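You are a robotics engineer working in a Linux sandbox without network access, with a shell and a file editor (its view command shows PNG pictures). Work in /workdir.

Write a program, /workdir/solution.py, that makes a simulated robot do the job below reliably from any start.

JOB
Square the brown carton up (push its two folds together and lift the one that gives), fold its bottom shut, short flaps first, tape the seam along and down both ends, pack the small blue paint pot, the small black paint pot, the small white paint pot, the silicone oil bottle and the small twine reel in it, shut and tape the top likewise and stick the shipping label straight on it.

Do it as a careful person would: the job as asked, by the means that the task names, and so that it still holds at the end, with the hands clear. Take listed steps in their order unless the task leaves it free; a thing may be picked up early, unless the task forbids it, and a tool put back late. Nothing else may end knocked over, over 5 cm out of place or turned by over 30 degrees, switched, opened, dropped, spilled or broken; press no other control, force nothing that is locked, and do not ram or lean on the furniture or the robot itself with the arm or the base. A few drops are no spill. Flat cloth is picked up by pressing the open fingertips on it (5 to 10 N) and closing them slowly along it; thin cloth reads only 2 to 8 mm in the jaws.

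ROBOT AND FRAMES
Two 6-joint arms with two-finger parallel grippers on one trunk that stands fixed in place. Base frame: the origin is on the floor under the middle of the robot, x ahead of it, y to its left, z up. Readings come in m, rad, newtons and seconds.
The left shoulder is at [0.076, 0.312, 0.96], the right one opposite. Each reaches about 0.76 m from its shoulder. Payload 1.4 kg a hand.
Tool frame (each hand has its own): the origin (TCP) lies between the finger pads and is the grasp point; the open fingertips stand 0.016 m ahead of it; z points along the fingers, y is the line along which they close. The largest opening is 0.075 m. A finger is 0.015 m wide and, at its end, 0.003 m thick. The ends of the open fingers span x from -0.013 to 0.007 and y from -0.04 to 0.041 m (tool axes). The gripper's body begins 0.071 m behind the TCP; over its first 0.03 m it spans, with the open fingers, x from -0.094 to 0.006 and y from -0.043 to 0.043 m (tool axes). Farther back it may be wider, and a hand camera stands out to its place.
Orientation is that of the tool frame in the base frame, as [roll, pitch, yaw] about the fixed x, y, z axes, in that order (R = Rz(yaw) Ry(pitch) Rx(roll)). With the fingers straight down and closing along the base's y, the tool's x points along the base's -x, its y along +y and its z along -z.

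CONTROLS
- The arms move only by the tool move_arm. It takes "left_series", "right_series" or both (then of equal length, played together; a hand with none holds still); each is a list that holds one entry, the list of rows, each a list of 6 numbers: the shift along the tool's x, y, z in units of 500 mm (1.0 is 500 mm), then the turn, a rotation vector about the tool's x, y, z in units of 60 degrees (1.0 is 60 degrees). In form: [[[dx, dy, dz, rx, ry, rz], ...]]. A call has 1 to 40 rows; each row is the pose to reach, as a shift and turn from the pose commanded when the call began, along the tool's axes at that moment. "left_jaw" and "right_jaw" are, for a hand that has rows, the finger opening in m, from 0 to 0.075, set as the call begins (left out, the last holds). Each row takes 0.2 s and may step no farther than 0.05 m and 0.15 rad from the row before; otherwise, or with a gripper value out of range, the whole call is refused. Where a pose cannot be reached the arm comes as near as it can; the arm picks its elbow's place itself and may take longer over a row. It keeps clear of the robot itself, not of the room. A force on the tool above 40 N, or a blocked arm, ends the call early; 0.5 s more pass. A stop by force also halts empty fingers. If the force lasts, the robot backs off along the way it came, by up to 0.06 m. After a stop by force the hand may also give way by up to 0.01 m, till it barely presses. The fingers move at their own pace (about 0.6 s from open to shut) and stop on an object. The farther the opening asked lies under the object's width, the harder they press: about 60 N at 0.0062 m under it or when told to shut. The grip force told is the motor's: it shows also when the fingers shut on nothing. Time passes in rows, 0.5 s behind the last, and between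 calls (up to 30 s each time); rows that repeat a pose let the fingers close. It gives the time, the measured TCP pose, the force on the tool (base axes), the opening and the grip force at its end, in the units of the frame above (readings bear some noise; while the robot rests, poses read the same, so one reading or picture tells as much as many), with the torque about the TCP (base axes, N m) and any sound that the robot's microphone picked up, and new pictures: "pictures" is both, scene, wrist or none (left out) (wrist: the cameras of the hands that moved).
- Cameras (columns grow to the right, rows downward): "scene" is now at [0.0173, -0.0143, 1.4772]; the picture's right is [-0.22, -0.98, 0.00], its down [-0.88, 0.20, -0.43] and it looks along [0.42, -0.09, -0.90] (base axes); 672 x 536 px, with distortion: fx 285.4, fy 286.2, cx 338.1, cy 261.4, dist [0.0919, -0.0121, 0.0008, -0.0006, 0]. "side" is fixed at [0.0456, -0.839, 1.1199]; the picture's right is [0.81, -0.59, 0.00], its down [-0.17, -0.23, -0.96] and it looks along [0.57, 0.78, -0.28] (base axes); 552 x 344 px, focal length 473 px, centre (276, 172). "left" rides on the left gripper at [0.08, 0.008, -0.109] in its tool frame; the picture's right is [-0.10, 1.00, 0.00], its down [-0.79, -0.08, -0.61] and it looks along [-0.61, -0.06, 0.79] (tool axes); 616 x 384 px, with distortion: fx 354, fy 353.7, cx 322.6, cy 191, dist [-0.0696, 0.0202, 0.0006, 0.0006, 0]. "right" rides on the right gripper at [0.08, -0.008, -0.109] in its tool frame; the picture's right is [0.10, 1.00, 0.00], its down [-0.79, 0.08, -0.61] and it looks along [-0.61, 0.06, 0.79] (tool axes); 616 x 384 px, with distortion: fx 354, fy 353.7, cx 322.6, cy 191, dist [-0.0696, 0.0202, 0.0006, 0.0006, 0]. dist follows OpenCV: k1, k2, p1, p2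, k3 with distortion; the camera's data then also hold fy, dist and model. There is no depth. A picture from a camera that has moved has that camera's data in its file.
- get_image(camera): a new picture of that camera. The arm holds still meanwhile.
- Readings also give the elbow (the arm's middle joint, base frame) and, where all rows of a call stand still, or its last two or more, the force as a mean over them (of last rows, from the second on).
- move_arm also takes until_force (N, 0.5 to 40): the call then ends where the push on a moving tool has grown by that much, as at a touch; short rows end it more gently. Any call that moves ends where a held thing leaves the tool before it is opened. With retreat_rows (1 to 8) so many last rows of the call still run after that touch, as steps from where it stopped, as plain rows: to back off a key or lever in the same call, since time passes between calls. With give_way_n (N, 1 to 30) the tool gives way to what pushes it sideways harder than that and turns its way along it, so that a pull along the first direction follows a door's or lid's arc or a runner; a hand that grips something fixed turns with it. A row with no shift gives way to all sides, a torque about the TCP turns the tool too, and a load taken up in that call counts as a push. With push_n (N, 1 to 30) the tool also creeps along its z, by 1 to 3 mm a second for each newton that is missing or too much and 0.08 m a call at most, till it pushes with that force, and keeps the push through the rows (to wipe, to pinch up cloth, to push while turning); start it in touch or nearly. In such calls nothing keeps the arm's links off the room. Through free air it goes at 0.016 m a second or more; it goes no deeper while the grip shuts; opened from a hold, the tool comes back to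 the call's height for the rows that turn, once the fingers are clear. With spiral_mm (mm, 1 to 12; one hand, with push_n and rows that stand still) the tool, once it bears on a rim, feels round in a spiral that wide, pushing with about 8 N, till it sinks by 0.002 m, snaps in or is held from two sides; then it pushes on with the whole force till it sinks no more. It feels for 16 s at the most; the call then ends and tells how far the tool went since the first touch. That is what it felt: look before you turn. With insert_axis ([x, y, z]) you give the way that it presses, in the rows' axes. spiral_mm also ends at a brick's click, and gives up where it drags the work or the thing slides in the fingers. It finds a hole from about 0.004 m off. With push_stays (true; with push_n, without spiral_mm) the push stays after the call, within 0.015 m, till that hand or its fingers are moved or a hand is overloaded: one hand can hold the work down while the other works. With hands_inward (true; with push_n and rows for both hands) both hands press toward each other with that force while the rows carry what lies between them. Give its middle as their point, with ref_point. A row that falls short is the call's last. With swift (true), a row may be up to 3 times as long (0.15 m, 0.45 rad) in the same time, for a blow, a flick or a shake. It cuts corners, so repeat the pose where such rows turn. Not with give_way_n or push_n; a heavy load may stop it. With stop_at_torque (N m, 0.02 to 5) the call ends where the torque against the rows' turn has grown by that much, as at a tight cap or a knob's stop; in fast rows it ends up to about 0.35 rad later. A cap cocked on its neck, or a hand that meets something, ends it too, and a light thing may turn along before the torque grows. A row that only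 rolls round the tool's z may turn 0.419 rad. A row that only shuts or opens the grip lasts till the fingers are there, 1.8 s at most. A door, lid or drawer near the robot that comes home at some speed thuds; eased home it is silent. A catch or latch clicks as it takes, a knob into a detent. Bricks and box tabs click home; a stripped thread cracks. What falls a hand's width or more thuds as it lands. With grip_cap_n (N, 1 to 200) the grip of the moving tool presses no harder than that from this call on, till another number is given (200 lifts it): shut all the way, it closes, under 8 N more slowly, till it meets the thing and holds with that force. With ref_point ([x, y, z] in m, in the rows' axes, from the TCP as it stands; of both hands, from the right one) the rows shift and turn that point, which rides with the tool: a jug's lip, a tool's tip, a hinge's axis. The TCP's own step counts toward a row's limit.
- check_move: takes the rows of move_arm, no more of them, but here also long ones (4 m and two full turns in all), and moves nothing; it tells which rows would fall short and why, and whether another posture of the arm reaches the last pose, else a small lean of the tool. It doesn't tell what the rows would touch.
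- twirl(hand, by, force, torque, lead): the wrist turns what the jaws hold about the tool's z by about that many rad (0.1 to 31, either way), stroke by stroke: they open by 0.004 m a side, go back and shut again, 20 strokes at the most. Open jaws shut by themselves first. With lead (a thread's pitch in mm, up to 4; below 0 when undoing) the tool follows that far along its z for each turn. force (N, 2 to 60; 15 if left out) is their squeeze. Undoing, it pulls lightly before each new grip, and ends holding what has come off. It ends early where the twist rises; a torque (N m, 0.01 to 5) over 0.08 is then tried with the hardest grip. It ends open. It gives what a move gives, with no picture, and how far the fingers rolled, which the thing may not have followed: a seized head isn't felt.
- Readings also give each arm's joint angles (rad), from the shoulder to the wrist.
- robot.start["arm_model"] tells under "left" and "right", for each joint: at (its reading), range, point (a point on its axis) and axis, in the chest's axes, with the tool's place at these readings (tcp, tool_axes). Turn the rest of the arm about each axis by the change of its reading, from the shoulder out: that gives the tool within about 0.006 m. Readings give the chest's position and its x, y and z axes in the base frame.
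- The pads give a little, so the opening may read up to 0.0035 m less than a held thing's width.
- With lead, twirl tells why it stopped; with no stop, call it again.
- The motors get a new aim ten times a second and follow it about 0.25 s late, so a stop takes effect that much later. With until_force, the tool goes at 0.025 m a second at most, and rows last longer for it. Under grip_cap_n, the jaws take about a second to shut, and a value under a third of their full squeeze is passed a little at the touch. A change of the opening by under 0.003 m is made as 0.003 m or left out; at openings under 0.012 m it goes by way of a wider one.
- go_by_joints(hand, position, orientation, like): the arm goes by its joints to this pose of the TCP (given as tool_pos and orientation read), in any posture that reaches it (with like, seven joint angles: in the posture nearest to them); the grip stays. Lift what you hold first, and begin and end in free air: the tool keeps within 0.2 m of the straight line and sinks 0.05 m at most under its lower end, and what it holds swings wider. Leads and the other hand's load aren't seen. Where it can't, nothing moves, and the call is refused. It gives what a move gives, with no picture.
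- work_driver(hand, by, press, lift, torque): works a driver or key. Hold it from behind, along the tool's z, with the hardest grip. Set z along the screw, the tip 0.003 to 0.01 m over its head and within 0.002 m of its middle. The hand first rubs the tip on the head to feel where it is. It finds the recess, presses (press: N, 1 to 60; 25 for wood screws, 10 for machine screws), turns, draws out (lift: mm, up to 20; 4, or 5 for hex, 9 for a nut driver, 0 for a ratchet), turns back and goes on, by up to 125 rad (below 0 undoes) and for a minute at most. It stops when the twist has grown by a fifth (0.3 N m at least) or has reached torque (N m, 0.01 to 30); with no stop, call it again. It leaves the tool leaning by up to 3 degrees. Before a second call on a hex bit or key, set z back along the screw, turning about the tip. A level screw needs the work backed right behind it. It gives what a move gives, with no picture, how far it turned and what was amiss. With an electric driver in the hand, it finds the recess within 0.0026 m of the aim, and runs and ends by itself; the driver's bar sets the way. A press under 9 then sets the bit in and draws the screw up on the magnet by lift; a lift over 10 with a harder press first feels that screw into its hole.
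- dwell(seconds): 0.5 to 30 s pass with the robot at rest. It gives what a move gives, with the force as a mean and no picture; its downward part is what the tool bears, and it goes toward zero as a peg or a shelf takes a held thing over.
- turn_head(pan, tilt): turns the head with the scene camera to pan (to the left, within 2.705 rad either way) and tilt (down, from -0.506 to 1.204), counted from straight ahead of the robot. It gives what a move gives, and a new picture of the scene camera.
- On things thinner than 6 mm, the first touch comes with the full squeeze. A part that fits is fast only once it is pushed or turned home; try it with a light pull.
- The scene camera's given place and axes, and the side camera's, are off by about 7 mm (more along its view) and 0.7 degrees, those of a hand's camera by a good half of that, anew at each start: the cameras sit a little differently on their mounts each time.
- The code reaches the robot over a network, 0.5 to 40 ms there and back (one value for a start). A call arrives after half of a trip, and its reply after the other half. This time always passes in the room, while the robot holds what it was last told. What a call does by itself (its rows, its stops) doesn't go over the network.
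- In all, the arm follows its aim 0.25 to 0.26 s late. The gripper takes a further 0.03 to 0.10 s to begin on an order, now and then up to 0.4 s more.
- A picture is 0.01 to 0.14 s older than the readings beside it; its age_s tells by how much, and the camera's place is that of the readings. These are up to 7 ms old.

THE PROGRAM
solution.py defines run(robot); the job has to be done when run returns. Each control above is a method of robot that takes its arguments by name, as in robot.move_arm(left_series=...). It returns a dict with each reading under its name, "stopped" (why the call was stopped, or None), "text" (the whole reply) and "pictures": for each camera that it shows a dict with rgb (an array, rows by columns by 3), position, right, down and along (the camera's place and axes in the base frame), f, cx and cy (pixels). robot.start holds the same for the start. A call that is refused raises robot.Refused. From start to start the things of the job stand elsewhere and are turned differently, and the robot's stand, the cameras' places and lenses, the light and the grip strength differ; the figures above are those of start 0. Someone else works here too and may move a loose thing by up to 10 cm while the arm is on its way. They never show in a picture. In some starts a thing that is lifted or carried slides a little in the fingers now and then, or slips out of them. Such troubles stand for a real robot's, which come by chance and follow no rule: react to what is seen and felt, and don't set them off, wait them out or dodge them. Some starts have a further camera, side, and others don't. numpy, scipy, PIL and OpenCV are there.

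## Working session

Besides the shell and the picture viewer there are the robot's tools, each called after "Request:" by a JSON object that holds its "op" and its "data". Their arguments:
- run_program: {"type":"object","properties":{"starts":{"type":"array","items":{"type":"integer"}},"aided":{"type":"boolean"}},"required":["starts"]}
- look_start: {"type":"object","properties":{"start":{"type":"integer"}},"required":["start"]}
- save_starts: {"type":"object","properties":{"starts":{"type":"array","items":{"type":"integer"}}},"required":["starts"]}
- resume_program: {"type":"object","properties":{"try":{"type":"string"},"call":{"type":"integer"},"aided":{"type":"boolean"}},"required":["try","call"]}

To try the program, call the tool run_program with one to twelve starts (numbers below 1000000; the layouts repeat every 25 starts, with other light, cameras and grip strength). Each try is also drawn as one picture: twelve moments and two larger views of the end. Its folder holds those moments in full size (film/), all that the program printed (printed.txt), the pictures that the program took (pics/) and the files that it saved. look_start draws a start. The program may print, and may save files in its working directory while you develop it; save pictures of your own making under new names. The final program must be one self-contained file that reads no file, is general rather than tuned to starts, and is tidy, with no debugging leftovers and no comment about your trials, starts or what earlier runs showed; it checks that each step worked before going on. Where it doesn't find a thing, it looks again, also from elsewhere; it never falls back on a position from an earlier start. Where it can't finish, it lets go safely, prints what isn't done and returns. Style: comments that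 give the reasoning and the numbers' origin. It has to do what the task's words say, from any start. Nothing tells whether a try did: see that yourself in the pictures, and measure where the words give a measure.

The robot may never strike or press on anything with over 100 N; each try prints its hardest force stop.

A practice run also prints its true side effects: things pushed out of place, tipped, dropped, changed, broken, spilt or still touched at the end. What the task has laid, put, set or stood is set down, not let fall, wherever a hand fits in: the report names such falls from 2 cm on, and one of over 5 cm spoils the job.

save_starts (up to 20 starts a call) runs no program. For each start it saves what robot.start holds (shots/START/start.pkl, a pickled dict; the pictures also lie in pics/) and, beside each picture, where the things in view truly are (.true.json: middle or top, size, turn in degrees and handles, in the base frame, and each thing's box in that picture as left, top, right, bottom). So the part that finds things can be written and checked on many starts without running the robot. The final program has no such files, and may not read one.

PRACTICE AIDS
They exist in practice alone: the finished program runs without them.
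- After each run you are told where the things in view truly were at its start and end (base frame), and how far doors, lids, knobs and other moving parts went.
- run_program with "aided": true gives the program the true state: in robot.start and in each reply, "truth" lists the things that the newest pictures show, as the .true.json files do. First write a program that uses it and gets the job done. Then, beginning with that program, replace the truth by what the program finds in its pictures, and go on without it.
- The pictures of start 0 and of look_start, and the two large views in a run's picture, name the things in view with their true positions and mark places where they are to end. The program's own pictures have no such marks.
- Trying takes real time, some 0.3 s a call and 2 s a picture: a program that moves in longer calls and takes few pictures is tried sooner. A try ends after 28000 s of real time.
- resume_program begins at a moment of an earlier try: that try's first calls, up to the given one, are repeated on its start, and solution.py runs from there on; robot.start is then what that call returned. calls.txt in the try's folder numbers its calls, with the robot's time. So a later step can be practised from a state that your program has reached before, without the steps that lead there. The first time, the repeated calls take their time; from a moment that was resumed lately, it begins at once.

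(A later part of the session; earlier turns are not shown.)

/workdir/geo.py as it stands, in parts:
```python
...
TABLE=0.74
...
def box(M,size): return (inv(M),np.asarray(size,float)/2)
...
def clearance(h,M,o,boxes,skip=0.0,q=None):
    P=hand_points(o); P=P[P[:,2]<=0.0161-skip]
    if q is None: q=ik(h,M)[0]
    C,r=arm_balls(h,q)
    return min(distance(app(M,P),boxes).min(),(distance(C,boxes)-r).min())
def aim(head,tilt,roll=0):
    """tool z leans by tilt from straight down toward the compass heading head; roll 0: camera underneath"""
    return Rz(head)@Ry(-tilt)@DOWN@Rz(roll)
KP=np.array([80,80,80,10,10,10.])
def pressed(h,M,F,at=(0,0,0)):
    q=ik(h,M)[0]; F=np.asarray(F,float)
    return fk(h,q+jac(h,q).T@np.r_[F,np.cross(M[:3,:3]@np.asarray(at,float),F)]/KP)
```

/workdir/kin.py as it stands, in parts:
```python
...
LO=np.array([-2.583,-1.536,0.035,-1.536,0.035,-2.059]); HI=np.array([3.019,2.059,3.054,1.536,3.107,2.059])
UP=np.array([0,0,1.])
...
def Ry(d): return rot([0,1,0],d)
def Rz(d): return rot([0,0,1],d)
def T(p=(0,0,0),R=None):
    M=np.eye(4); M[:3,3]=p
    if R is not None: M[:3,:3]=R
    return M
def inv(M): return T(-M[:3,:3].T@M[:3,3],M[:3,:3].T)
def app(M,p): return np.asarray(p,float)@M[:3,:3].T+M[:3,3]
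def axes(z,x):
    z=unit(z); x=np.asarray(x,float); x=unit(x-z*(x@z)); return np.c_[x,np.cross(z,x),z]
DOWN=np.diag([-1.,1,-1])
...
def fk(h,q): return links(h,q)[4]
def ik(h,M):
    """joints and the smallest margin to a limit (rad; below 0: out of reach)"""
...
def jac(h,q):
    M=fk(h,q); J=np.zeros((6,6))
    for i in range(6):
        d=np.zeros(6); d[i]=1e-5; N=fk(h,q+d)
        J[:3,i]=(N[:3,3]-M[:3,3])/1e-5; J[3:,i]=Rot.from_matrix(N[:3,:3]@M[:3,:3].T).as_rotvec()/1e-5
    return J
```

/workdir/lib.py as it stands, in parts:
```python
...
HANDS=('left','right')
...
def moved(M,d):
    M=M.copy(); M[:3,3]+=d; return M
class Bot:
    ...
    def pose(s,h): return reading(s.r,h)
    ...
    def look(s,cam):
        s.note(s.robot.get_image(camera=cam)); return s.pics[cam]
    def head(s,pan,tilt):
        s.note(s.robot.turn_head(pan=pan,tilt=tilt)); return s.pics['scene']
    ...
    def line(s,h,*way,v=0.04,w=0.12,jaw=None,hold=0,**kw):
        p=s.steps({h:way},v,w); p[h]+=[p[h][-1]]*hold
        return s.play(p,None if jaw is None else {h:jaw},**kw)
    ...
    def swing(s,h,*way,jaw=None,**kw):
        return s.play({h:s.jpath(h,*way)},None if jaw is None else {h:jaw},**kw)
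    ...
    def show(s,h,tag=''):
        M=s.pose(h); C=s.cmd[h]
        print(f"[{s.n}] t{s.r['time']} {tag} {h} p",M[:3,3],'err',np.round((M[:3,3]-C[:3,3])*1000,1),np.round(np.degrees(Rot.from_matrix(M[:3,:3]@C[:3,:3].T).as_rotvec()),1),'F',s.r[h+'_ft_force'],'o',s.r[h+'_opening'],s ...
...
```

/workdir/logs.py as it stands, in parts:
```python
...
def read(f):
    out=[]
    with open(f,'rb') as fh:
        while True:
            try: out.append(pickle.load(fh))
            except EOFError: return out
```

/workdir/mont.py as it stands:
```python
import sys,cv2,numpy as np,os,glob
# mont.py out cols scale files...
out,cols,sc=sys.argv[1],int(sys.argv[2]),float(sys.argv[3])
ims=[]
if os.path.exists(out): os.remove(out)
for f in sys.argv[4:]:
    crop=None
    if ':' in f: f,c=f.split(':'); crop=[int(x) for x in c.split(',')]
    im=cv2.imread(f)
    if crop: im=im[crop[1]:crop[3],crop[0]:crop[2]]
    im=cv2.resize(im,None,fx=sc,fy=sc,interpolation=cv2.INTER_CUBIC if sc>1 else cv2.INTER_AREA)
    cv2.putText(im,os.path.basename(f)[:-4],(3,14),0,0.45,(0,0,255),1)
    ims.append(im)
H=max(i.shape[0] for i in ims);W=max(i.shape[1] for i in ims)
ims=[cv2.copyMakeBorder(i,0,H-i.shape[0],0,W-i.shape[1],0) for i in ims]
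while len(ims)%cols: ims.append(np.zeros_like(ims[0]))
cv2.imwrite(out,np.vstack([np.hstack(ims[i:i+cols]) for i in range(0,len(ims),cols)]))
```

```bash
cd /workdir; cat > s1.py <<'E'
from geo import *
ROLLER=np.array([0.234,-0.032,0])
def grip(beta,rev,gx=0.03):
    z=np.array([np.sin(np.radians(beta)),0,-np.cos(np.radians(beta))])
    return T([gx,0,0],axes(z,[1 if rev else -1,0,0.0]))
def gun(c,u,al):
    a=np.radians(al); x=-UP*np.cos(a)-u*np.sin(a); y=-u*np.cos(a)+UP*np.sin(a)
    R=np.c_[x,y,np.cross(x,y)]; return T(c-R@ROLLER,R)
def path(c,psi,A=(-5,5,40,55,25)):
    u=Rz(psi)@[1,0,0]; L=0.118
    return [gun(c+u*a+UP*b,u,al) for (a,b),al in zip(((-L,-0.05),(-L,0.012),(L,0.012),(L,-0.05),(L,-0.05)),A)]
if __name__=='__main__':
  for h in ('right','left'):
   for rev in (0,1):
    res=[]
    for beta in (-20,0,15,30,45,55):
      for psi in range(-180,180,15):
        ms=[min(ik(h,G@grip(beta,rev))[1] for G in path(np.array([x,y,z]),psi)) for x,y in ((0.36,-0.1),(0.36,-0.2),(0.45,-0.12),(0.47,-0.27)) for z in (0.841,0.917)]
        res.append((min(ms),beta,psi,np.round(ms,2)))
    res.sort(key=lambda r:-r[0])
    print(h,rev)
    for r in res[:7]: print('  ',round(r[0],2),*r[1:])
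E
python3 s1.py
```

```text
right 0
   -0.83 15 135 [-0.83 -0.83 -0.73 -0.73 -0.82 -0.82 -0.58 -0.51]
   -0.87 30 165 [-0.52 -0.52 -0.15 -0.21 -0.25 -0.25 -0.62 -0.87]
   -0.95 45 120 [-0.7  -0.7  -0.71 -0.71 -0.93 -0.93 -0.95 -0.95]
   -0.97 15 120 [-0.97 -0.97 -0.87 -0.87 -0.96 -0.96 -0.73 -0.73]
   -1.0 0 90 [-1. -1. -1. -1. -1. -1. -1. -1.]
   -1.0 0 105 [-1. -1. -1. -1. -1. -1. -1. -1.]
   -1.0 0 120 [-1. -1. -1. -1. -1. -1. -1. -1.]
right 1
   0.31 15 120 [0.31 0.31 0.31 0.31 0.52 0.52 0.39 0.52]
   0.27 30 120 [0.27 0.27 0.28 0.28 0.39 0.39 0.52 0.46]
   0.2 15 105 [0.2  0.2  0.23 0.23 0.37 0.37 0.54 0.54]
   0.13 0 105 [0.13 0.36 0.21 0.4  0.45 0.57 0.15 0.49]
   0.02 15 135 [0.43 0.43 0.22 0.38 0.51 0.65 0.02 0.22]
   0.01 0 90 [0.01 0.23 0.04 0.29 0.26 0.4  0.36 0.6 ]
   -0.04 0 75 [-0.02  0.09 -0.04  0.17  0.05 -0.01  0.27  0.44]
left 0
   -0.91 -20 60 [-0.81 -0.81 -0.8  -0.8  -0.91 -0.91 -0.87 -0.87]
   -0.92 30 45 [-0.89 -0.89 -0.78 -0.78 -0.92 -0.92 -0.89 -0.89]
   -0.94 15 60 [-0.84 -0.84 -0.83 -0.83 -0.94 -0.94 -0.92 -0.92]
   -1.0 0 15 [-1. -1. -1. -1. -1. -1. -1. -1.]
   -1.0 0 30 [-1. -1. -1. -1. -1. -1. -1. -1.]
   -1.0 0 45 [-1. -1. -1. -1. -1. -1. -1. -1.]
   -1.0 0 60 [-1. -1. -1. -1. -1. -1. -1. -1.]
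left 1
   -0.16 -20 45 [-0.16  0.15 -0.01  0.25  0.05  0.28  0.08  0.04]
   -0.2 -20 30 [-0.2   0.11  0.05  0.28 -0.07  0.2  -0.18 -0.16]
   -0.21 0 45 [ 0.33  0.6   0.41  0.65  0.59  0.8   0.01 -0.21]
   -0.5 0 30 [ 0.51  0.7   0.68  0.74  0.22  0.17 -0.45 -0.5 ]
   -0.59 -20 60 [-0.35  0.01 -0.22  0.08 -0.07  0.19 -0.56 -0.59]
   -0.64 15 45 [ 0.68  0.68  0.56  0.19  0.69  0.45 -0.32 -0.64]
   -0.75 0 60 [ 0.11  0.48  0.19  0.12  0.34  0.6  -0.6  -0.75]
```

```bash
cd /workdir; cat >> geo.py <<'E'
ROLLER=np.array([0.234,-0.032,0]); GUN_COM=np.array([0.115,0.012,0]); GUN_W=3.7
def gun_grip(beta,rev,gx=0.03,gz=-0.002):
    z=np.array([np.sin(np.radians(beta)),0,-np.cos(np.radians(beta))])
    return T([gx,0,gz],axes(z,[1 if rev else -1,0,0.0]))
def gun_at(c,u,al):
    a=np.radians(al); x=-UP*np.cos(a)-u*np.sin(a); y=-u*np.cos(a)+UP*np.sin(a)
    R=np.c_[x,y,np.cross(x,y)]; return T(c-R@ROLLER,R)
def loaded(h,M,g): return pressed(h,M,[0,0,GUN_W],app(inv(g),GUN_COM))
E
cat >> lib.py <<'E'
def settle(b,h,M,n=1,**kw):
    for i in range(n):
        q=ik(h,b.cmd[h])[0]+ik(h,M)[0]-ik(h,b.pose(h))[0]
        b.line(h,fk(h,np.clip(q,LO+0.005,HI-0.005)),**kw)
def gun_truth(b,cam='scene'):
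    b.truth.pop('red tape gun',0); b.look(cam); t=b.truth.get('red tape gun'); print('   gun',t and (t['centre'],t['handles'],t['yaw'],t['tilt']))
    if t: 
        d=np.subtract(t['centre'],t['handles'][0]); yaw=t['yaw']
        if d@(Rz(yaw)@[1,0,0])<0: yaw+=180
        return T(t['handles'][0],Rz(yaw))
E
cat > solution.py <<'E'
import sys; sys.path.insert(0,'/workdir')
from lib import *
from geo import *
def run(robot):
    sys.stdout=open('out.txt','w',buffering=1)
    b=Bot(robot); h='right'
    b.swing(h,T([0.2,-0.55,0.95],DOWN)); b.head(-0.4,1.0)
    G=gun_truth(b); g=gun_grip(0,0)
    b.swing(h,moved(G@g,[0,0,0.08])); b.line(h,G@g,v=0.02); settle(b,h,G@g); b.grip(h,0); b.show(h)
    mid=T([0.1,0,0]); G2=T(app(G,[0.1,0,0])+[0.0,-0.02,0],Rz(58))@inv(mid)
    b.line(h,loaded(h,moved(G@g,[0,0,0.04]),g),loaded(h,moved(G2@g,[0,0,0.04]),g),G2@g,v=0.02); b.show(h)
    b.grip(h,0.07); b.line(h,moved(G2@g,[0,0,0.08])); G2=gun_truth(b) if 0 else G2
    g=gun_grip(15,1,0.02); print(ik(h,G2@g))
    b.swing(h,moved(G2@g,[0,0,0.08]),pictures='wrist'); G3=gun_truth(b,'right'); print(G2,G3)
    if G3 is not None: G2=G3
    b.line(h,G2@g,v=0.02); settle(b,h,G2@g); b.grip(h,0); b.show(h)
    b.line(h,loaded(h,moved(G2@g,[0,0,0.12]),g),v=0.02)
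    u=Rz(105)@[1,0,0]; c=np.array([0.50,-0.33,0.752+0.012])
    A=gun_at(c+[0,0,0.06],u,30)@g
    b.swing(h,loaded(h,moved(A,[0,0,0.05]),g),loaded(h,A,g)); settle(b,h,A); b.show(h); gun_truth(b); print(A@inv(g),app(A@inv(g),[0.093,0.019,0]))
    L=T([0.43,-0.06,0.745],aim(-45,35,60))@T([0,0,-0.016]); print(ik('left',L))
    b.swing('left',moved(L,[0,0,0.12]),jaw=0.03); b.line('left',L,pressed('left',L,[0,0,-10]),v=0.02); b.show('left'); b.look('side')
E
```

```text
(no output)
```

Request:
{"op": "run_program", "data": {"starts": [15], "aided": true}}

```text
start 15: the program ran to its end; ended at 40 s after 22 calls; force stops 0; side effects: pk carton left bottom is still touched; pk gun is still touched; picture: runs/010_start15/film.png
truly, at the start (base frame, m): brown carton middle [0.475, -0.122, 0.742], turned -90.0 degrees; small blue paint pot middle [0.383, 0.095, 0.776], turned 95.0 degrees; brown carton inside top [0.43, -0.122, 0.821], turned -90.0 degrees; small black paint pot middle [0.366, 0.171, 0.776], turned 103.0 degrees; small white paint pot middle [0.349, 0.247, 0.776], turned 111.0 degrees; silicone oil bottle middle [0.454, 0.144, 0.783], turned 103.0 degrees; small twine reel middle [0.434, 0.232, 0.772], turned -77.0 degrees; shipping label middle [0.589, 0.14, 0.815], turned -90.0 degrees; brown carton left bottom flap middle [0.389, -0.094, 0.748], turned to 0.0 degrees (shut 90.0, open 0.0); brown carton front bottom flap middle [0.385, -0.122, 0.742], turned to 0.0 degrees (shut 90.0, open 0.0); brown carton left wall middle [0.475, -0.094, 0.748], turned to 2.0 degrees (shut 90.0, open 0.0); brown carton back bottom flap middle [0.385, -0.277, 0.751], turned to 0.0 degrees (shut 90.0, open 0.0); brown carton right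 bottom flap middle [0.389, -0.305, 0.744], turned to -0.0 degrees (shut 90.0, open 0.0); brown carton back wall middle [0.475, -0.277, 0.751], turned to 178.0 degrees (shut 90.0, open 0.0); brown carton right wall middle [0.475, -0.305, 0.744], turned to 2.0 degrees (shut 90.0, open 0.0); brown carton left top flap middle [0.561, -0.094, 0.748], turned to 0.0 degrees (shut 90.0, open 0.0)
truly, at the end (base frame, m): brown carton middle [0.481, -0.129, 0.742], turned -91.0 degrees; small blue paint pot middle [0.383, 0.095, 0.776], turned 95.0 degrees; brown carton inside top [0.437, -0.128, 0.821], turned -91.0 degrees; small black paint pot middle [0.366, 0.171, 0.776], turned 103.0 degrees; small white paint pot middle [0.349, 0.247, 0.776], turned 111.0 degrees; silicone oil bottle middle [0.454, 0.144, 0.783], turned 103.0 degrees; small twine reel middle [0.434, 0.232, 0.772], turned -77.0 degrees; shipping label middle [0.589, 0.14, 0.815], turned -90.0 degrees; brown carton left bottom flap middle [0.395, -0.1, 0.748], turned to 0.1 degrees (shut 90.0, open 0.0); brown carton left wall middle [0.482, -0.101, 0.748], turned to 2.0 degrees (shut 90.0, open 0.0); brown carton front bottom flap middle [0.391, -0.128, 0.742], turned to 0.1 degrees (shut 90.0, open 0.0); red tape gun middle [0.496, -0.297, 0.965], turned -57.0 degrees; brown carton left top flap middle [0.568, -0.102, 0.748], turned to 0.0 degrees (shut 90.0, open 0.0); brown carton front top flap middle [0.571, -0.13, 0.742], turned to 0.0 degrees (shut 90.0, open 0.0); order board middle [0.407, 0.18, 0.743], turned 103.0 degrees; brown carton back bottom flap middle [0.389, -0.283, 0.751], turned to 0.0 degrees (shut 90.0, open 0.0)
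truly, parts that move: brown carton left bottom flap turns from 90 (shut) to 0 (open) degrees: 0 at the start, 0 to 0.1 on the way, 0.1 at the end; brown carton front bottom flap turns from 90 (shut) to 0 (open) degrees: 0 at the start, 0 to 0.1 on the way, 0.1 at the end; brown carton left wall turns from 90 (shut) to 0 (open) degrees: 2 at the start, 2 to 2 on the way, 2 at the end; brown carton back bottom flap turns from 90 (shut) to 0 (open) degrees: 0 at the start, 0 to 0 on the way, 0 at the end; brown carton right bottom flap turns from 90 (shut) to 0 (open) degrees: -0 at the start, -0 to -0 on the way, -0 at the end; brown carton back wall turns from 90 (shut) to 0 (open) degrees: 178 at the start, 178 to 178 on the way, 178 at the end; brown carton right wall turns from 90 (shut) to 0 (open) degrees: 2 at the start, 2 to 2 on the way, 2 at the end; brown carton left top flap turns from 90 (shut) to 0 (open) degrees: 0 at the start, 0 to 0 on the way, 0 at the end
```

```bash
cd /workdir; R=$(ls -d runs/* | tail -1); cat $R/out.txt | cut -c1-150; tail -1 $R/calls.txt; P=$R/pics; python3 mont.py v/m.png 2 1.2 $(ls $P/*_side.png | tail -1)  $(ls $P/*_scene.png | tail -1):100,50,672,400
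```

```text
   gun ([0.506, -0.51, 0.769], [[0.412, -0.527, 0.769]], 0.0, 0)
[5] t9.7  right p [ 0.44  -0.525  0.767] err [ 1.5 -0.4  7.8] [ 0.1 -0.3  0.4] F [0.1, -0.4, 4.3] o 0.0221 51.2 
[6] t13.5  right p [ 0.478 -0.605  0.771] err [3.  1.4 3.9] [ 0.3 -0.8 -0.1] F [1.5, -1.1, -3.1] o 0.0218 51.1 
(array([-0.816,  1.513,  0.24 ,  1.456,  1.318,  1.305]), np.float64(-0.06393175635646897))
  UNREACHABLE right [ 0.47  -0.615  0.847] [-0.816  1.361  0.24   1.608  1.318  1.305] -0.17068187752080521
   gun ([0.502, -0.539, 0.769], [[0.462, -0.625, 0.769]], 54.0, 0)
[[ 0.53  -0.848  0.     0.459]
 [ 0.848  0.53   0.    -0.632]
 [ 0.     0.     1.     0.769]
 [ 0.     0.     0.     1.   ]] [[ 0.588 -0.809  0.     0.462]
 [ 0.809  0.588  0.    -0.625]
 [ 0.     0.     1.     0.769]
 [ 0.     0.     0.     1.   ]]
[12] t25.2  right p [ 0.474 -0.611  0.767] err [-0.4 -5.7  8.3] [-1.  -0.6  0. ] F [0.6, -1.1, 4.2] o 0.0218 50.6 
[15] t33.8  right p [ 0.482 -0.253  1.025] err [ -9.2  -0.1 -38.6] [0.7 8.  0.2] F [-0.4, -0.5, -3.7] o 0.0218 51.2 
   gun ([0.497, -0.297, 0.965], [[0.471, -0.246, 1.041]], -57.0, 99)
[[ 0.129  0.224 -0.966  0.477]
 [-0.483 -0.837 -0.259 -0.244]
 [-0.866  0.5    0.     1.043]
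 [ 0.     0.     0.     1.   ]] [ 0.493 -0.305  0.972]
(array([ 0.857,  0.797,  1.792, -0.057,  1.612, -0.988]), np.float64(1.070878620936215))
[17] t40.1  left p [ 0.429 -0.062  0.782] err [ 46.  -46.   73.9] [-10.1 -11.    0.1] F [-2.9, 2.4, 17.3] o 0.03 0.3 
22 40.1 s get_image
```

View /workdir/v/m.png

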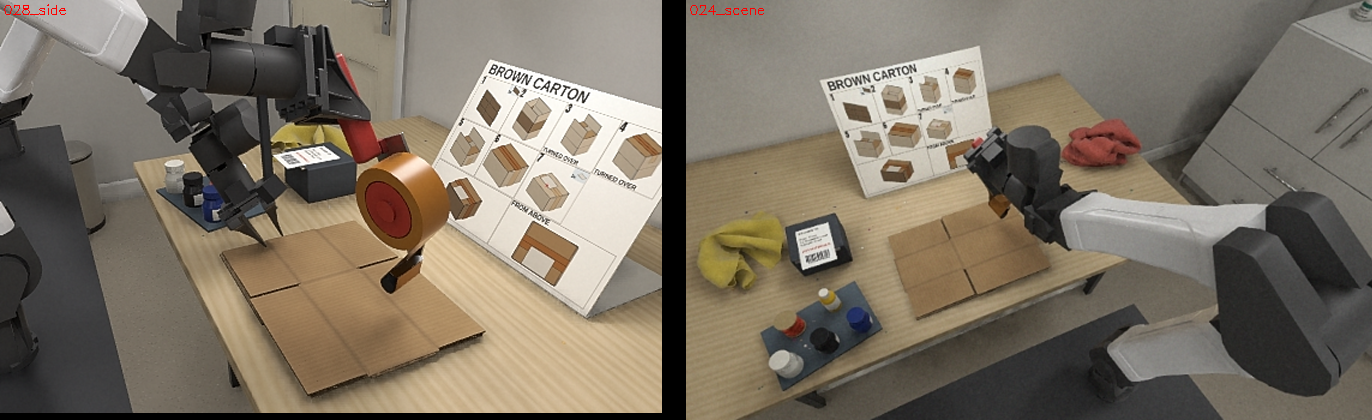

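```bash
cd /workdir; cat >> lib.py <<'E'
def restore(b):
    import glob, logs
    t=b.r['time']
    if t==0: return
    for f in sorted(glob.glob('/workdir/runs/*/log.pkl'))[::-1]:
        L=[e for e in logs.read(f) if e['r']['time']<=t+0.01]
        if L and all(np.allclose(L[-1]['r'][h+'_tool_pos'],b.r[h+'_tool_pos'],atol=0.0015) for h in HANDS):
            b.cmd=L[-1]['cmd']; print('restored from',f); return
    print('NOT RESTORED')
E
cat > solution.py <<'E'
import sys; sys.path.insert(0,'/workdir')
from lib import *
from geo import *
def run(robot):
    sys.stdout=open('out.txt','w',buffering=1)
    b=Bot(robot); h='right'; restore(b)
    g=gun_grip(15,1,0.02)
    u=Rz(105)@[1,0,0]; c=np.array([0.50,-0.33,0.752+0.012])
    A=lambda s,z,al:gun_at(c+u*s+UP*z,u,al)@g
    off=ik(h,b.cmd[h])[0]-ik(h,A(0,0.06,30))[0]; print(off)
    def go(s,z,al,**k):
        r=b.line(h,fk(h,ik(h,A(s,z,al))[0]+off),v=0.015,w=0.06,**k)
        P=b.pose(h)@inv(g); print('roller',(s,z,al),np.round((app(P,ROLLER)-c)@np.c_[u,np.cross(UP,u),UP]*1000),b.r['right_ft_force'],b.r['right_wrist_torque'],[l for l in r['text'].split('\n') if 'sound' in l or 'hear' in l])
    for z in (0.02,0,-0.02,-0.04): go(0,z,30)
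    b.look('side')
    for s in (0.03,0.06,0.10): go(s,-0.04,30)
    b.look('side')
    go(0.10,0.02,30);go(0.12,0.04,30); b.look('side')
    go(0.13,0.03,0); b.look('side')
    go(0.14,0.02,-25); b.look('side')
    go(0.15,0.02,-45); b.look('side')
    go(0.17,0.06,-45); b.look('side')
E
```

```text
(no output)
```

Request:
{"op": "resume_program", "data": {"try": "runs/010_start15", "call": 22, "aided": true}}

```text
start 15: the program ran to its end; ended at 57 s after 20 calls; force stops 0; side effects: pk carton left bottom is still touched; pk gun is still touched; picture: runs/011_start15/film.png
truly, at the start (base frame, m): brown carton middle [0.475, -0.122, 0.742], turned -90.0 degrees; small blue paint pot middle [0.383, 0.095, 0.776], turned 95.0 degrees; brown carton inside top [0.43, -0.122, 0.821], turned -90.0 degrees; small black paint pot middle [0.366, 0.171, 0.776], turned 103.0 degrees; small white paint pot middle [0.349, 0.247, 0.776], turned 111.0 degrees; silicone oil bottle middle [0.454, 0.144, 0.783], turned 103.0 degrees; small twine reel middle [0.434, 0.232, 0.772], turned -77.0 degrees; shipping label middle [0.589, 0.14, 0.815], turned -90.0 degrees; brown carton left bottom flap middle [0.389, -0.094, 0.748], turned to 0.0 degrees (shut 90.0, open 0.0); brown carton front bottom flap middle [0.385, -0.122, 0.742], turned to 0.0 degrees (shut 90.0, open 0.0); brown carton left wall middle [0.475, -0.094, 0.748], turned to 2.0 degrees (shut 90.0, open 0.0); brown carton back bottom flap middle [0.385, -0.277, 0.751], turned to 0.0 degrees (shut 90.0, open 0.0); brown carton right bottom flap middle [0.389, -0.305, 0.744], turned to -0.0 degrees (shut 90.0, open 0.0); brown carton back wall middle [0.475, -0.277, 0.751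], turned to 178.0 degrees (shut 90.0, open 0.0); brown carton right wall middle [0.475, -0.305, 0.744], turned to 2.0 degrees (shut 90.0, open 0.0); brown carton left top flap middle [0.561, -0.094, 0.748], turned to 0.0 degrees (shut 90.0, open 0.0)
truly, at the end (base frame, m): brown carton middle [0.481, -0.129, 0.742], turned -91.0 degrees; small blue paint pot middle [0.383, 0.095, 0.776], turned 95.0 degrees; brown carton inside top [0.437, -0.129, 0.821], turned -91.0 degrees; small black paint pot middle [0.366, 0.171, 0.776], turned 103.0 degrees; small white paint pot middle [0.349, 0.247, 0.776], turned 111.0 degrees; silicone oil bottle middle [0.454, 0.144, 0.783], turned 103.0 degrees; small twine reel middle [0.434, 0.232, 0.772], turned -77.0 degrees; shipping label middle [0.589, 0.14, 0.815], turned -90.0 degrees; brown carton left bottom flap middle [0.396, -0.1, 0.748], turned to 0.1 degrees (shut 90.0, open 0.0); brown carton left wall middle [0.482, -0.101, 0.748], turned to 2.0 degrees (shut 90.0, open 0.0); brown carton front bottom flap middle [0.391, -0.128, 0.742], turned to 0.1 degrees (shut 90.0, open 0.0); red tape gun middle [0.519, -0.298, 0.886], turned 86.0 degrees; brown carton left top flap middle [0.568, -0.103, 0.748], turned to 0.0 degrees (shut 90.0, open 0.0); brown carton front top flap middle [0.572, -0.13, 0.742], turned to -0.0 degrees (shut 90.0, open 0.0); brown carton back wall middle [0.48, -0.284, 0.751], turned to 178.0 degrees (shut 90.0, open 0.0); brown carton right wall middle [0.479, -0.312, 0.745], turned to 2.0 degrees (shut 90.0, open 0.0)
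truly, parts that move: brown carton left bottom flap turns from 90 (shut) to 0 (open) degrees: 0 at the start, 0 to 0.1 on the way, 0.1 at the end; brown carton front bottom flap turns from 90 (shut) to 0 (open) degrees: 0 at the start, 0 to 0.1 on the way, 0.1 at the end; brown carton left wall turns from 90 (shut) to 0 (open) degrees: 2 at the start, 2 to 2 on the way, 2 at the end; brown carton back bottom flap turns from 90 (shut) to 0 (open) degrees: 0 at the start, 0 to 0 on the way, 0 at the end; brown carton right bottom flap turns from 90 (shut) to 0 (open) degrees: -0 at the start, -0 to -0 on the way, -0 at the end; brown carton back wall turns from 90 (shut) to 0 (open) degrees: 178 at the start, 178 to 178 on the way, 178 at the end; brown carton right wall turns from 90 (shut) to 0 (open) degrees: 2 at the start, 2 to 2 on the way, 2 at the end; brown carton left top flap turns from 90 (shut) to 0 (open) degrees: 0 at the start, 0 to 0 on the way, 0 at the end
```

```bash
cd /workdir; R=$(ls -d runs/* | tail -1); cat $R/out.txt | cut -c1-150; P=$R/pics; python3 mont.py v/m.png 4 1.3 $(ls $P/*_side.png | tail -7 | sed 's/$/:170,70,450,330/')
```

```text
restored from /workdir/runs/010_start15/log.pkl
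[ 0.007 -0.014 -0.014 -0.113  0.019 -0.038]
roller (0, 0.02, 30) [-0.  0. 21.] [-0.6, -0.5, -3.2] [0.27, 0.13, 0.03] []
roller (0, 0, 30) [-1. -7.  9.] [-1.7, 0.0, -1.1] [0.2, 0.11, 0.03] []
roller (0, -0.02, 30) [ -6. -25.   7.] [-0.2, 0.8, 0.7] [0.08, 0.08, -0.05] []
roller (0, -0.04, 30) [ -9. -42.   6.] [-0.3, 0.5, 1.7] [0.02, -0.01, 0.01] []
roller (0.03, -0.04, 30) [ 18. -41.   6.] [1.5, -0.5, 0.2] [-0.03, -0.17, 0.0] []
roller (0.06, -0.04, 30) [ 47. -38.   6.] [-2.0, -0.8, 1.7] [-0.15, 0.01, -0.05] []
roller (0.1, -0.04, 30) [ 95. -42.   5.] [-0.5, -2.2, -1.0] [-0.05, -0.22, -0.01] []
roller (0.1, 0.02, 30) [94.  1. 16.] [-1.3, -0.8, -5.4] [0.22, 0.13, -0.02] []
roller (0.12, 0.04, 30) [121.  -3.  36.] [1.0, -0.9, -5.9] [0.25, 0.08, 0.01] []
roller (0.13, 0.03, 0) [118.   3.  21.] [-0.9, 0.8, -4.0] [0.03, 0.03, -0.02] []
roller (0.14, 0.02, -25) [123.  -1.   7.] [-1.1, 1.0, -2.8] [-0.13, 0.05, -0.03] []
roller (0.15, 0.02, -45) [130. -10.   2.] [-1.4, 1.1, -3.8] [-0.28, 0.0, 0.01] []
roller (0.17, 0.06, -45) [146. -14.  41.] [1.3, -0.5, -4.7] [-0.26, -0.01, 0.01] []
```

View /workdir/v/m.png

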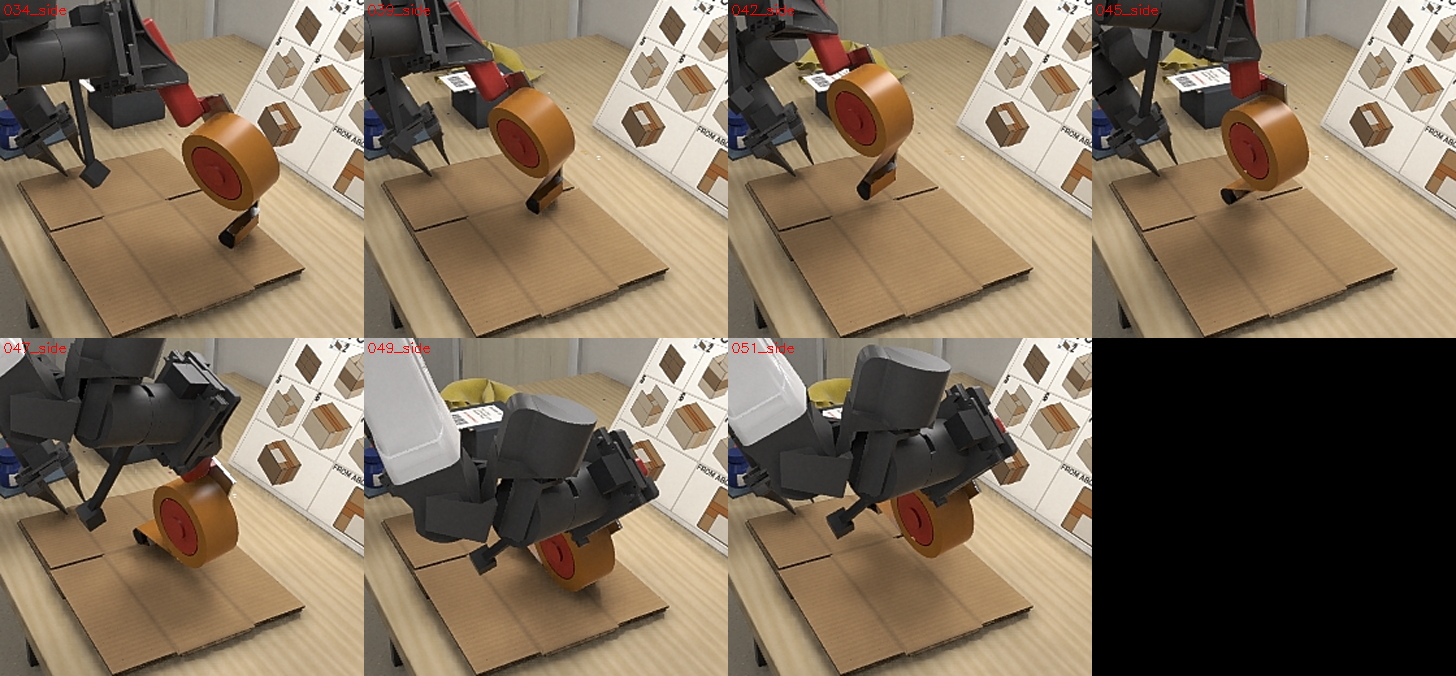

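```bash
cd /workdir; cat > solution.py <<'E'
import sys; sys.path.insert(0,'/workdir')
from lib import *
from geo import *
def run(robot):
    sys.stdout=open('out.txt','w',buffering=1)
    b=Bot(robot); h='right'; restore(b)
    g=gun_grip(25,1,0.02)
    u=Rz(105)@[1,0,0]; c=np.array([0.48,-0.34,0.752+0.012])
    A=lambda s,z,al:gun_at(c+u*s+UP*z,u,al)@g
    off=np.zeros(6)
    def cmd(s,z,al,F):
        M=A(s,z,al); q=ik(h,M)[0]; J=jac(h,q); Fr=np.array([0,0,-F]); W=np.array([0,0,GUN_W])
        w=np.r_[Fr+W,np.cross(M[:3,:3]@app(inv(g),ROLLER),Fr)+np.cross(M[:3,:3]@app(inv(g),GUN_COM),W)]
        return fk(h,q+J.T@w/KP+off)
    def go(s,z,al,F=0,**k):
        r=b.line(h,cmd(s,z,al,F),v=0.015,w=0.06,**k)
        P=b.pose(h)@inv(g); print('roller',(s,z,al,F),np.round((app(P,ROLLER)-c)@np.c_[u,np.cross(UP,u),UP]*1000),np.round(np.degrees(P[2,2]),1),b.r['right_ft_force'],b.r['right_wrist_torque'],[k for k in r if k not in robot.start])
    go(0,0.04,30); off+=ik(h,A(0,0.04,30))[0]-ik(h,b.pose(h))[0]; print(off); go(0,0.04,30); gun_truth(b,'side')
    go(0,0,30);go(0,0,30,5);go(0,0,30,10); gun_truth(b,'side')
    for s in (0.03,0.06,0.10): go(s,0,30,10)
    gun_truth(b,'side')
    go(0.10,0.02,30);go(0.12,0.04,30); b.look('side')
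    go(0.12,0.0,-10,8); go(0.15,0.0,-10,8); b.look('side')
    go(0.15,0.0,-30,8); b.look('side')
    go(0.10,0.0,-30,8); b.look('side')
    go(0.12,0.06,-30); b.look('side')
E
```

```text
(no output)
```

Request:
{"op": "resume_program", "data": {"try": "runs/010_start15", "call": 22, "aided": true}}

```text
start 15: the program ran to its end; ended at 61 s after 23 calls; force stops 0; side effects: pk carton left bottom is still touched; pk gun is still touched; picture: runs/012_start15/film.png
truly, at the start (base frame, m): brown carton middle [0.475, -0.122, 0.742], turned -90.0 degrees; small blue paint pot middle [0.383, 0.095, 0.776], turned 95.0 degrees; brown carton inside top [0.43, -0.122, 0.821], turned -90.0 degrees; small black paint pot middle [0.366, 0.171, 0.776], turned 103.0 degrees; small white paint pot middle [0.349, 0.247, 0.776], turned 111.0 degrees; silicone oil bottle middle [0.454, 0.144, 0.783], turned 103.0 degrees; small twine reel middle [0.434, 0.232, 0.772], turned -77.0 degrees; shipping label middle [0.589, 0.14, 0.815], turned -90.0 degrees; brown carton left bottom flap middle [0.389, -0.094, 0.748], turned to 0.0 degrees (shut 90.0, open 0.0); brown carton front bottom flap middle [0.385, -0.122, 0.742], turned to 0.0 degrees (shut 90.0, open 0.0); brown carton left wall middle [0.475, -0.094, 0.748], turned to 2.0 degrees (shut 90.0, open 0.0); brown carton back bottom flap middle [0.385, -0.277, 0.751], turned to 0.0 degrees (shut 90.0, open 0.0); brown carton right bottom flap middle [0.389, -0.305, 0.744], turned to -0.0 degrees (shut 90.0, open 0.0); brown carton back wall middle [0.475, -0.277, 0.751], turned to 178.0 degrees (shut 90.0, open 0.0); brown carton right wall middle [0.475, -0.305, 0.744], turned to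 2.0 degrees (shut 90.0, open 0.0); brown carton left top flap middle [0.561, -0.094, 0.748], turned to 0.0 degrees (shut 90.0, open 0.0)
truly, at the end (base frame, m): brown carton middle [0.482, -0.129, 0.742], turned -91.0 degrees; small blue paint pot middle [0.383, 0.095, 0.776], turned 95.0 degrees; brown carton inside top [0.437, -0.129, 0.821], turned -91.0 degrees; small black paint pot middle [0.366, 0.171, 0.776], turned 103.0 degrees; small white paint pot middle [0.349, 0.247, 0.776], turned 111.0 degrees; shipping label middle [0.589, 0.14, 0.815], turned -90.0 degrees; brown carton left bottom flap middle [0.396, -0.1, 0.748], turned to 0.1 degrees (shut 90.0, open 0.0); brown carton left wall middle [0.482, -0.102, 0.748], turned to 2.0 degrees (shut 90.0, open 0.0); brown carton front bottom flap middle [0.391, -0.128, 0.742], turned to 0.1 degrees (shut 90.0, open 0.0); red tape gun middle [0.479, -0.331, 0.914], turned 106.0 degrees; brown carton left top flap middle [0.568, -0.103, 0.748], turned to 0.0 degrees (shut 90.0, open 0.0); brown carton front top flap middle [0.572, -0.13, 0.742], turned to -0.0 degrees (shut 90.0, open 0.0); order board middle [0.407, 0.18, 0.743], turned 103.0 degrees; brown carton back bottom flap middle [0.389, -0.283, 0.751], turned to 0.1 degrees (shut 90.0, open 0.0); brown carton back wall middle [0.48, -0.284, 0.751], turned to 178.0 degrees (shut 90.0, open 0.0); brown carton right wall middle [0.479, -0.312, 0.745], turned to 2.0 degrees (shut 90.0, open 0.0)
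truly, parts that move: brown carton left bottom flap turns from 90 (shut) to 0 (open) degrees: 0 at the start, 0 to 0.1 on the way, 0.1 at the end; brown carton front bottom flap turns from 90 (shut) to 0 (open) degrees: 0 at the start, 0 to 0.1 on the way, 0.1 at the end; brown carton left wall turns from 90 (shut) to 0 (open) degrees: 2 at the start, 2 to 2 on the way, 2 at the end; brown carton back bottom flap turns from 90 (shut) to 0 (open) degrees: 0 at the start, 0 to 0.1 on the way, 0.1 at the end; brown carton right bottom flap turns from 90 (shut) to 0 (open) degrees: -0 at the start, -0 to -0 on the way, -0 at the end; brown carton back wall turns from 90 (shut) to 0 (open) degrees: 178 at the start, 178 to 178 on the way, 178 at the end; brown carton right wall turns from 90 (shut) to 0 (open) degrees: 2 at the start, 2 to 2 on the way, 2 at the end; brown carton left top flap turns from 90 (shut) to 0 (open) degrees: 0 at the start, 0 to 0 on the way, 0 at the end
```

```bash
cd /workdir; R=$(ls -d runs/* | tail -1); cat $R/out.txt | cut -c1-150; P=$R/pics; python3 mont.py v/m.png 4 1.3 $(ls $P/*_side.png | tail -8 | sed 's/$/:170,70,450,330/')
```

```text
restored from /workdir/runs/010_start15/log.pkl
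roller (0, 0.04, 30, 0) [ 1.  7. 28.] 1.5 [-0.9, -0.7, -5.6] [0.28, 0.0, 0.05] ["right joints allow a turn about the tool's z of"]
[ 0.007 -0.008 -0.021  0.004  0.02   0.006]
roller (0, 0.04, 30, 0) [ 0. -1. 40.] -0.2 [-0.9, 0.1, -4.0] [0.26, 0.01, 0.04] ["right joints allow a turn about the tool's z of"]
   gun ([0.463, -0.311, 0.946], [[0.453, -0.255, 1.023]], -79.0, 90)
roller (0, 0, 30, 0) [-0. -5. 11.] -0.9 [-0.4, 0.4, -2.2] [0.25, 0.06, 0.01] ["right joints allow a turn about the tool's z of"]
roller (0, 0, 30, 5) [ 3. -1.  6.] -0.1 [-1.0, 0.5, 1.7] [-0.1, 0.14, -0.01] ["right joints allow a turn about the tool's z of"]
roller (0, 0, 30, 10) [3. 1. 4.] 0.1 [0.6, 0.3, 6.9] [-0.37, 0.13, -0.05] ["right joints allow a turn about the tool's z of"]
   gun ([0.464, -0.309, 0.914], [[0.454, -0.254, 0.991]], -79.0, 91)
roller (0.03, 0, 30, 10) [27.  4.  3.] 0.4 [0.4, -1.0, 4.9] [-0.56, -0.02, 0.05] ["right joints allow a turn about the tool's z of"]
roller (0.06, 0, 30, 10) [52.  6.  3.] 0.8 [-1.2, -1.4, 5.1] [-0.64, -0.09, 0.02] ["right joints allow a turn about the tool's z of"]
roller (0.1, 0, 30, 10) [91.  8.  3.] 0.9 [0.7, -0.9, 6.1] [-0.71, -0.08, 0.08] ["right joints allow a turn about the tool's z of"]
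   gun ([0.434, -0.222, 0.913], [[0.424, -0.164, 0.987]], -80.0, 90)
roller (0.1, 0.02, 30, 0) [100.  -1.  23.] -0.7 [-0.6, -0.3, -5.2] [0.3, 0.03, -0.01] ["right joints allow a turn about the tool's z of"]
roller (0.12, 0.04, 30, 0) [122.  -2.  42.] -0.2 [0.3, -0.6, -4.7] [0.26, 0.05, 0.05] ["right joints allow a turn about the tool's z of"]
roller (0.12, 0.0, -10, 8) [114.   6.  -2.] 1.2 [-2.5, -0.2, 2.5] [0.43, 0.2, 0.06] ["right joints allow a turn about the tool's z of"]
roller (0.15, 0.0, -10, 8) [140.   2.  -2.] 1.0 [1.7, -1.1, 3.5] [0.38, 0.13, 0.04] ["right joints allow a turn about the tool's z of"]
roller (0.15, 0.0, -30, 8) [139.  -4.  -5.] 0.4 [-0.7, 0.5, 2.3] [0.65, 0.03, -0.03] ["right joints allow a turn about the tool's z of"]
roller (0.1, 0.0, -30, 8) [97. -3. -4.] 0.8 [-1.0, 1.8, 0.4] [0.7, 0.08, 0.0] ["right joints allow a turn about the tool's z of"]
roller (0.12, 0.06, -30, 0) [115.  -2.  54.] 0.6 [0.5, 0.4, -5.2] [-0.17, -0.07, 0.01] ["right joints allow a turn about the tool's z of"]
```

View /workdir/v/m.png

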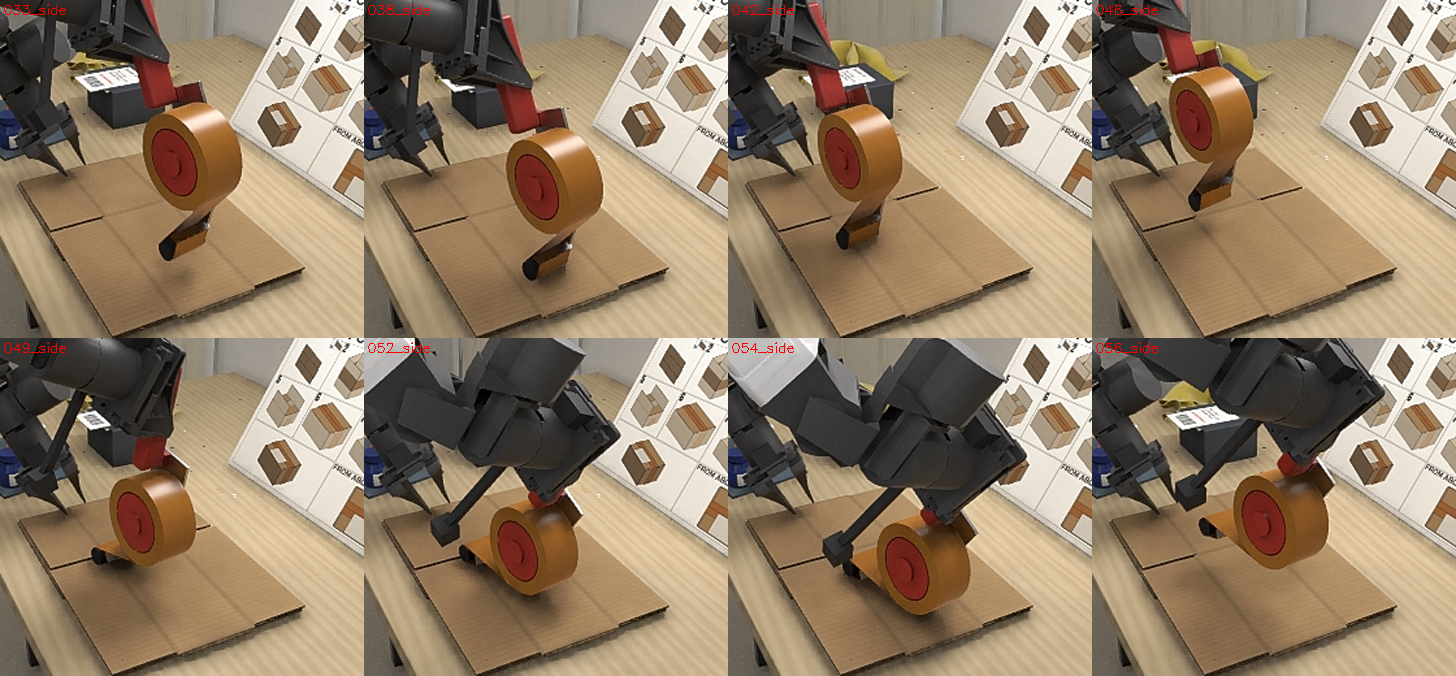

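```bash
cd /workdir; python3 - <<'E'
from geo import *
print('r    ',*['%9.2f'%z for z in (0.76,0.8,0.85,0.9,0.95,1.0,1.05)])
for r in (0.25,0.3,0.35,0.4,0.45,0.5,0.55,0.6,0.65,0.7,0.74):
    row=[]
    for z in (0.76,0.8,0.85,0.9,0.95,1.0,1.05):
        ok=[t for t in range(-90,150,2) if ik('right',T([0.06+r,-0.3,z],aim(0,t)))[1]>0.05]
        row.append('%4d..%3d'%(min(ok),max(ok)) if ok else '     --  ')
    print('%.2f '%r,*row)
E
```

```text
r          0.76      0.80      0.85      0.90      0.95      1.00      1.05
0.25   -48.. 42  -44.. 44  -38.. 52  -28.. 62  -18.. 74   -4.. 86    8.. 98
0.30   -38.. 56  -36.. 58  -30.. 62  -22.. 68  -12.. 78   -2.. 88   10..100
0.35   -28.. 62  -26.. 66  -20.. 74  -14.. 82   -6.. 88    2.. 98   12..108
0.40   -20.. 66  -16.. 72  -12.. 78   -6.. 84    0.. 92    8.. 98   16..106
0.45    -6.. 72   -6.. 76   -2.. 80    2.. 86    8.. 94   14..100   22..106
0.50     6.. 78    6.. 80   10.. 86   14.. 90   18.. 96   24..102   32..108
0.55    18.. 84   18.. 86   22.. 90   24.. 94   30..100   36..106   42..112
0.60    30.. 90   30.. 92   32.. 96   36..100   40..104   46..110   52..116
0.65    42..100   42..100   44..104   48..106   52..110   56..116   62..120
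0.70    58..110   56..118   58..118   60..118   64..122   68..126   74..132
0.74    78.. 92   74..102   72..110   74..118   76..122   82..126   88..128
```

```bash
cd /workdir; cat >> geo.py <<'E'
HL,HW,HH,FLAP=0.1055,0.078,0.0505,0.076
def carton_boxes(C,top=0,bottom=0):
    """carton frame: x along the seam's normal (width), y along the seam, z from bottom to top; walls and straight flaps as thin plates"""
    z0=-HH-(FLAP if bottom==0 else 0); z1=HH+(FLAP if top==0 else 0); m=(z0+z1)/2; hgt=z1-z0
    return [box(C@T([s*HW,0,m]),[0.003,2*HL,hgt]) for s in (1,-1)]+[box(C@T([0,s*HL,m]),[2*HW,0.003,hgt]) for s in (1,-1)]
TABLE_BOX=box(T([0.7,0,0.64]),[0.8,1.6,0.2])
def flap_grip(end,normal,s,gamma,flip,depth=0.018):
    n=np.array(normal,float); a=np.array([0,0,-end*1.]); t=np.cross(n,a)
    p=n*(HL if normal[1] else HW)+t*s-a*(HH+FLAP-depth)
    z=a*np.cos(np.radians(gamma))+t*np.sin(np.radians(gamma))
    return T(p,np.c_[np.cross(n*flip,z),n*flip,z])
E
cat > s2.py <<'E'
from geo import *
import itertools
def lying(x,y,yaw,near):  # near: end toward the robot
    return T([x,y,TABLE+HW+0.002],Rz(yaw)@Ry(-90*near))
def standing(x,y,yaw,up): return T([x,y,TABLE+HH+FLAP],Rz(yaw)@(np.eye(3) if up>0 else Ry(180)))
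def score(h,C,g):
    M=C@g; q,m=ik(h,M)
    if m<0: return m
    c=clearance(h,M,0.03,carton_boxes(C)+[TABLE_BOX],q=q)
    return m if c>0.004 else -5
for h in ('right','left'):
  for x,y in ((0.38,-0.1),(0.48,-0.25)):
    res=[]
    for end,n,gamma,flip in itertools.product((-1,),((1,0,0),(-1,0,0),(0,1,0),(0,-1,0)),range(-90,91,10),(1,-1)):
      half=HW if n[1] else HL
      for s in (-(half-0.025),-0.02,0.02,half-0.025):
        g=flap_grip(end,n,s,gamma,flip)
        a=max((score(h,lying(x,y,yw,-1),g),yw) for yw in (-20,0,20))
        if a[0]<0: continue
        e=[(score(h,standing(x,y,yw,-1),g),yw) for yw in range(-180,180,15)]
        ok=[yw for m,yw in e if m>0.08]
        res.append((min(a[0],max(e)[0]),n,round(s,3),gamma,flip,'start',round(a[0],2),a[1],ok))
    res.sort(key=lambda r:-r[0]); print(h,x,y)
    for r in res[:7]: print('  ',round(r[0],2),*r[1:])
E
python3 s2.py
```

```text
right 0.38 -0.1
   0.61 (0, 1, 0) -0.02 40 -1 start 0.61 -20 [-180, -165, -150, -135, -120, -105, -90, 135, 150, 165]
   0.61 (0, 1, 0) 0.02 40 -1 start 0.61 -20 [-180, -165, -150, -135, -120, -105, -90, 120, 135, 150, 165]
   0.54 (0, 1, 0) -0.02 50 -1 start 0.54 -20 [-180, -165, -150, -135, -120, -105, -90, 135, 150, 165]
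   0.54 (0, 1, 0) 0.02 50 -1 start 0.54 -20 [-180, -165, -150, -135, -120, -105, -90, -75, 135, 150, 165]
   0.53 (0, -1, 0) -0.053 -30 1 start 0.53 -20 [-180, -165, -150, -135, -120, -105, -90, -75, -60, -45, 165]
   0.5 (0, 1, 0) -0.053 30 -1 start 0.5 -20 [-180, -165, -150, -135, -120, -105, -90, 135, 150, 165]
   0.5 (0, 1, 0) -0.02 30 -1 start 0.5 -20 [-180, -165, -150, -135, -120, -105, -90, 120, 135, 150, 165]
right 0.48 -0.25
   0.32 (0, 1, 0) 0.02 30 1 start 0.65 -20 [-120, 90, 105, 120]
   0.31 (0, 1, 0) 0.02 20 1 start 0.5 -20 [-120, 90, 105, 120]
   0.3 (0, -1, 0) -0.02 -30 -1 start 0.45 20 [-105, -90, -75, 135]
   0.29 (0, -1, 0) -0.02 -20 -1 start 0.37 20 [-105, -90, -75]
   0.25 (0, 1, 0) -0.02 10 1 start 0.37 -20 [90, 105, 120]
   0.1 (0, -1, 0) 0.02 -10 -1 start 0.1 20 [-105, -90, -75]
   0.01 (0, 1, 0) 0.053 20 1 start 0.01 0 [90, 105]
left 0.38 -0.1
   0.75 (0, 1, 0) 0.02 50 -1 start 0.75 20 [45, 60, 75, 90, 105, 120, 135, 150]
   0.69 (0, 1, 0) 0.02 60 -1 start 0.69 20 [60, 75, 90, 105, 120, 135, 150, 165]
   0.67 (0, 1, 0) 0.02 40 -1 start 0.67 20 [45, 60, 75, 90, 105, 120, 135]
   0.67 (0, 1, 0) -0.02 60 -1 start 0.67 20 [60, 75, 90, 105, 120, 135, 150, 165]
   0.64 (0, 1, 0) -0.02 50 -1 start 0.64 20 [60, 75, 90, 105, 120, 135, 150, 165]
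   0.57 (0, 1, 0) -0.02 40 -1 start 0.57 20 [60, 75, 90, 105, 120, 135, 150]
   0.54 (0, 1, 0) 0.02 30 -1 start 0.54 20 [45, 60, 75, 90, 105, 120]
left 0.48 -0.25
   0.3 (-1, 0, 0) 0.02 -60 1 start 0.49 20 [45, 60, 75]
   0.03 (0, 1, 0) -0.02 60 -1 start 0.03 0 [75, 90, 105, 120]
   0.03 (0, 1, 0) 0.02 60 -1 start 0.03 0 [90]
   0.02 (0, 1, 0) -0.02 50 -1 start 0.02 0 []
   -0.08 (-1, 0, 0) 0.02 -50 1 start 0.49 20 []
   -0.25 (0, 1, 0) 0.02 50 -1 start 0.02 0 []
   -0.33 (0, 1, 0) 0.02 30 1 start 0.98 -20 []
```

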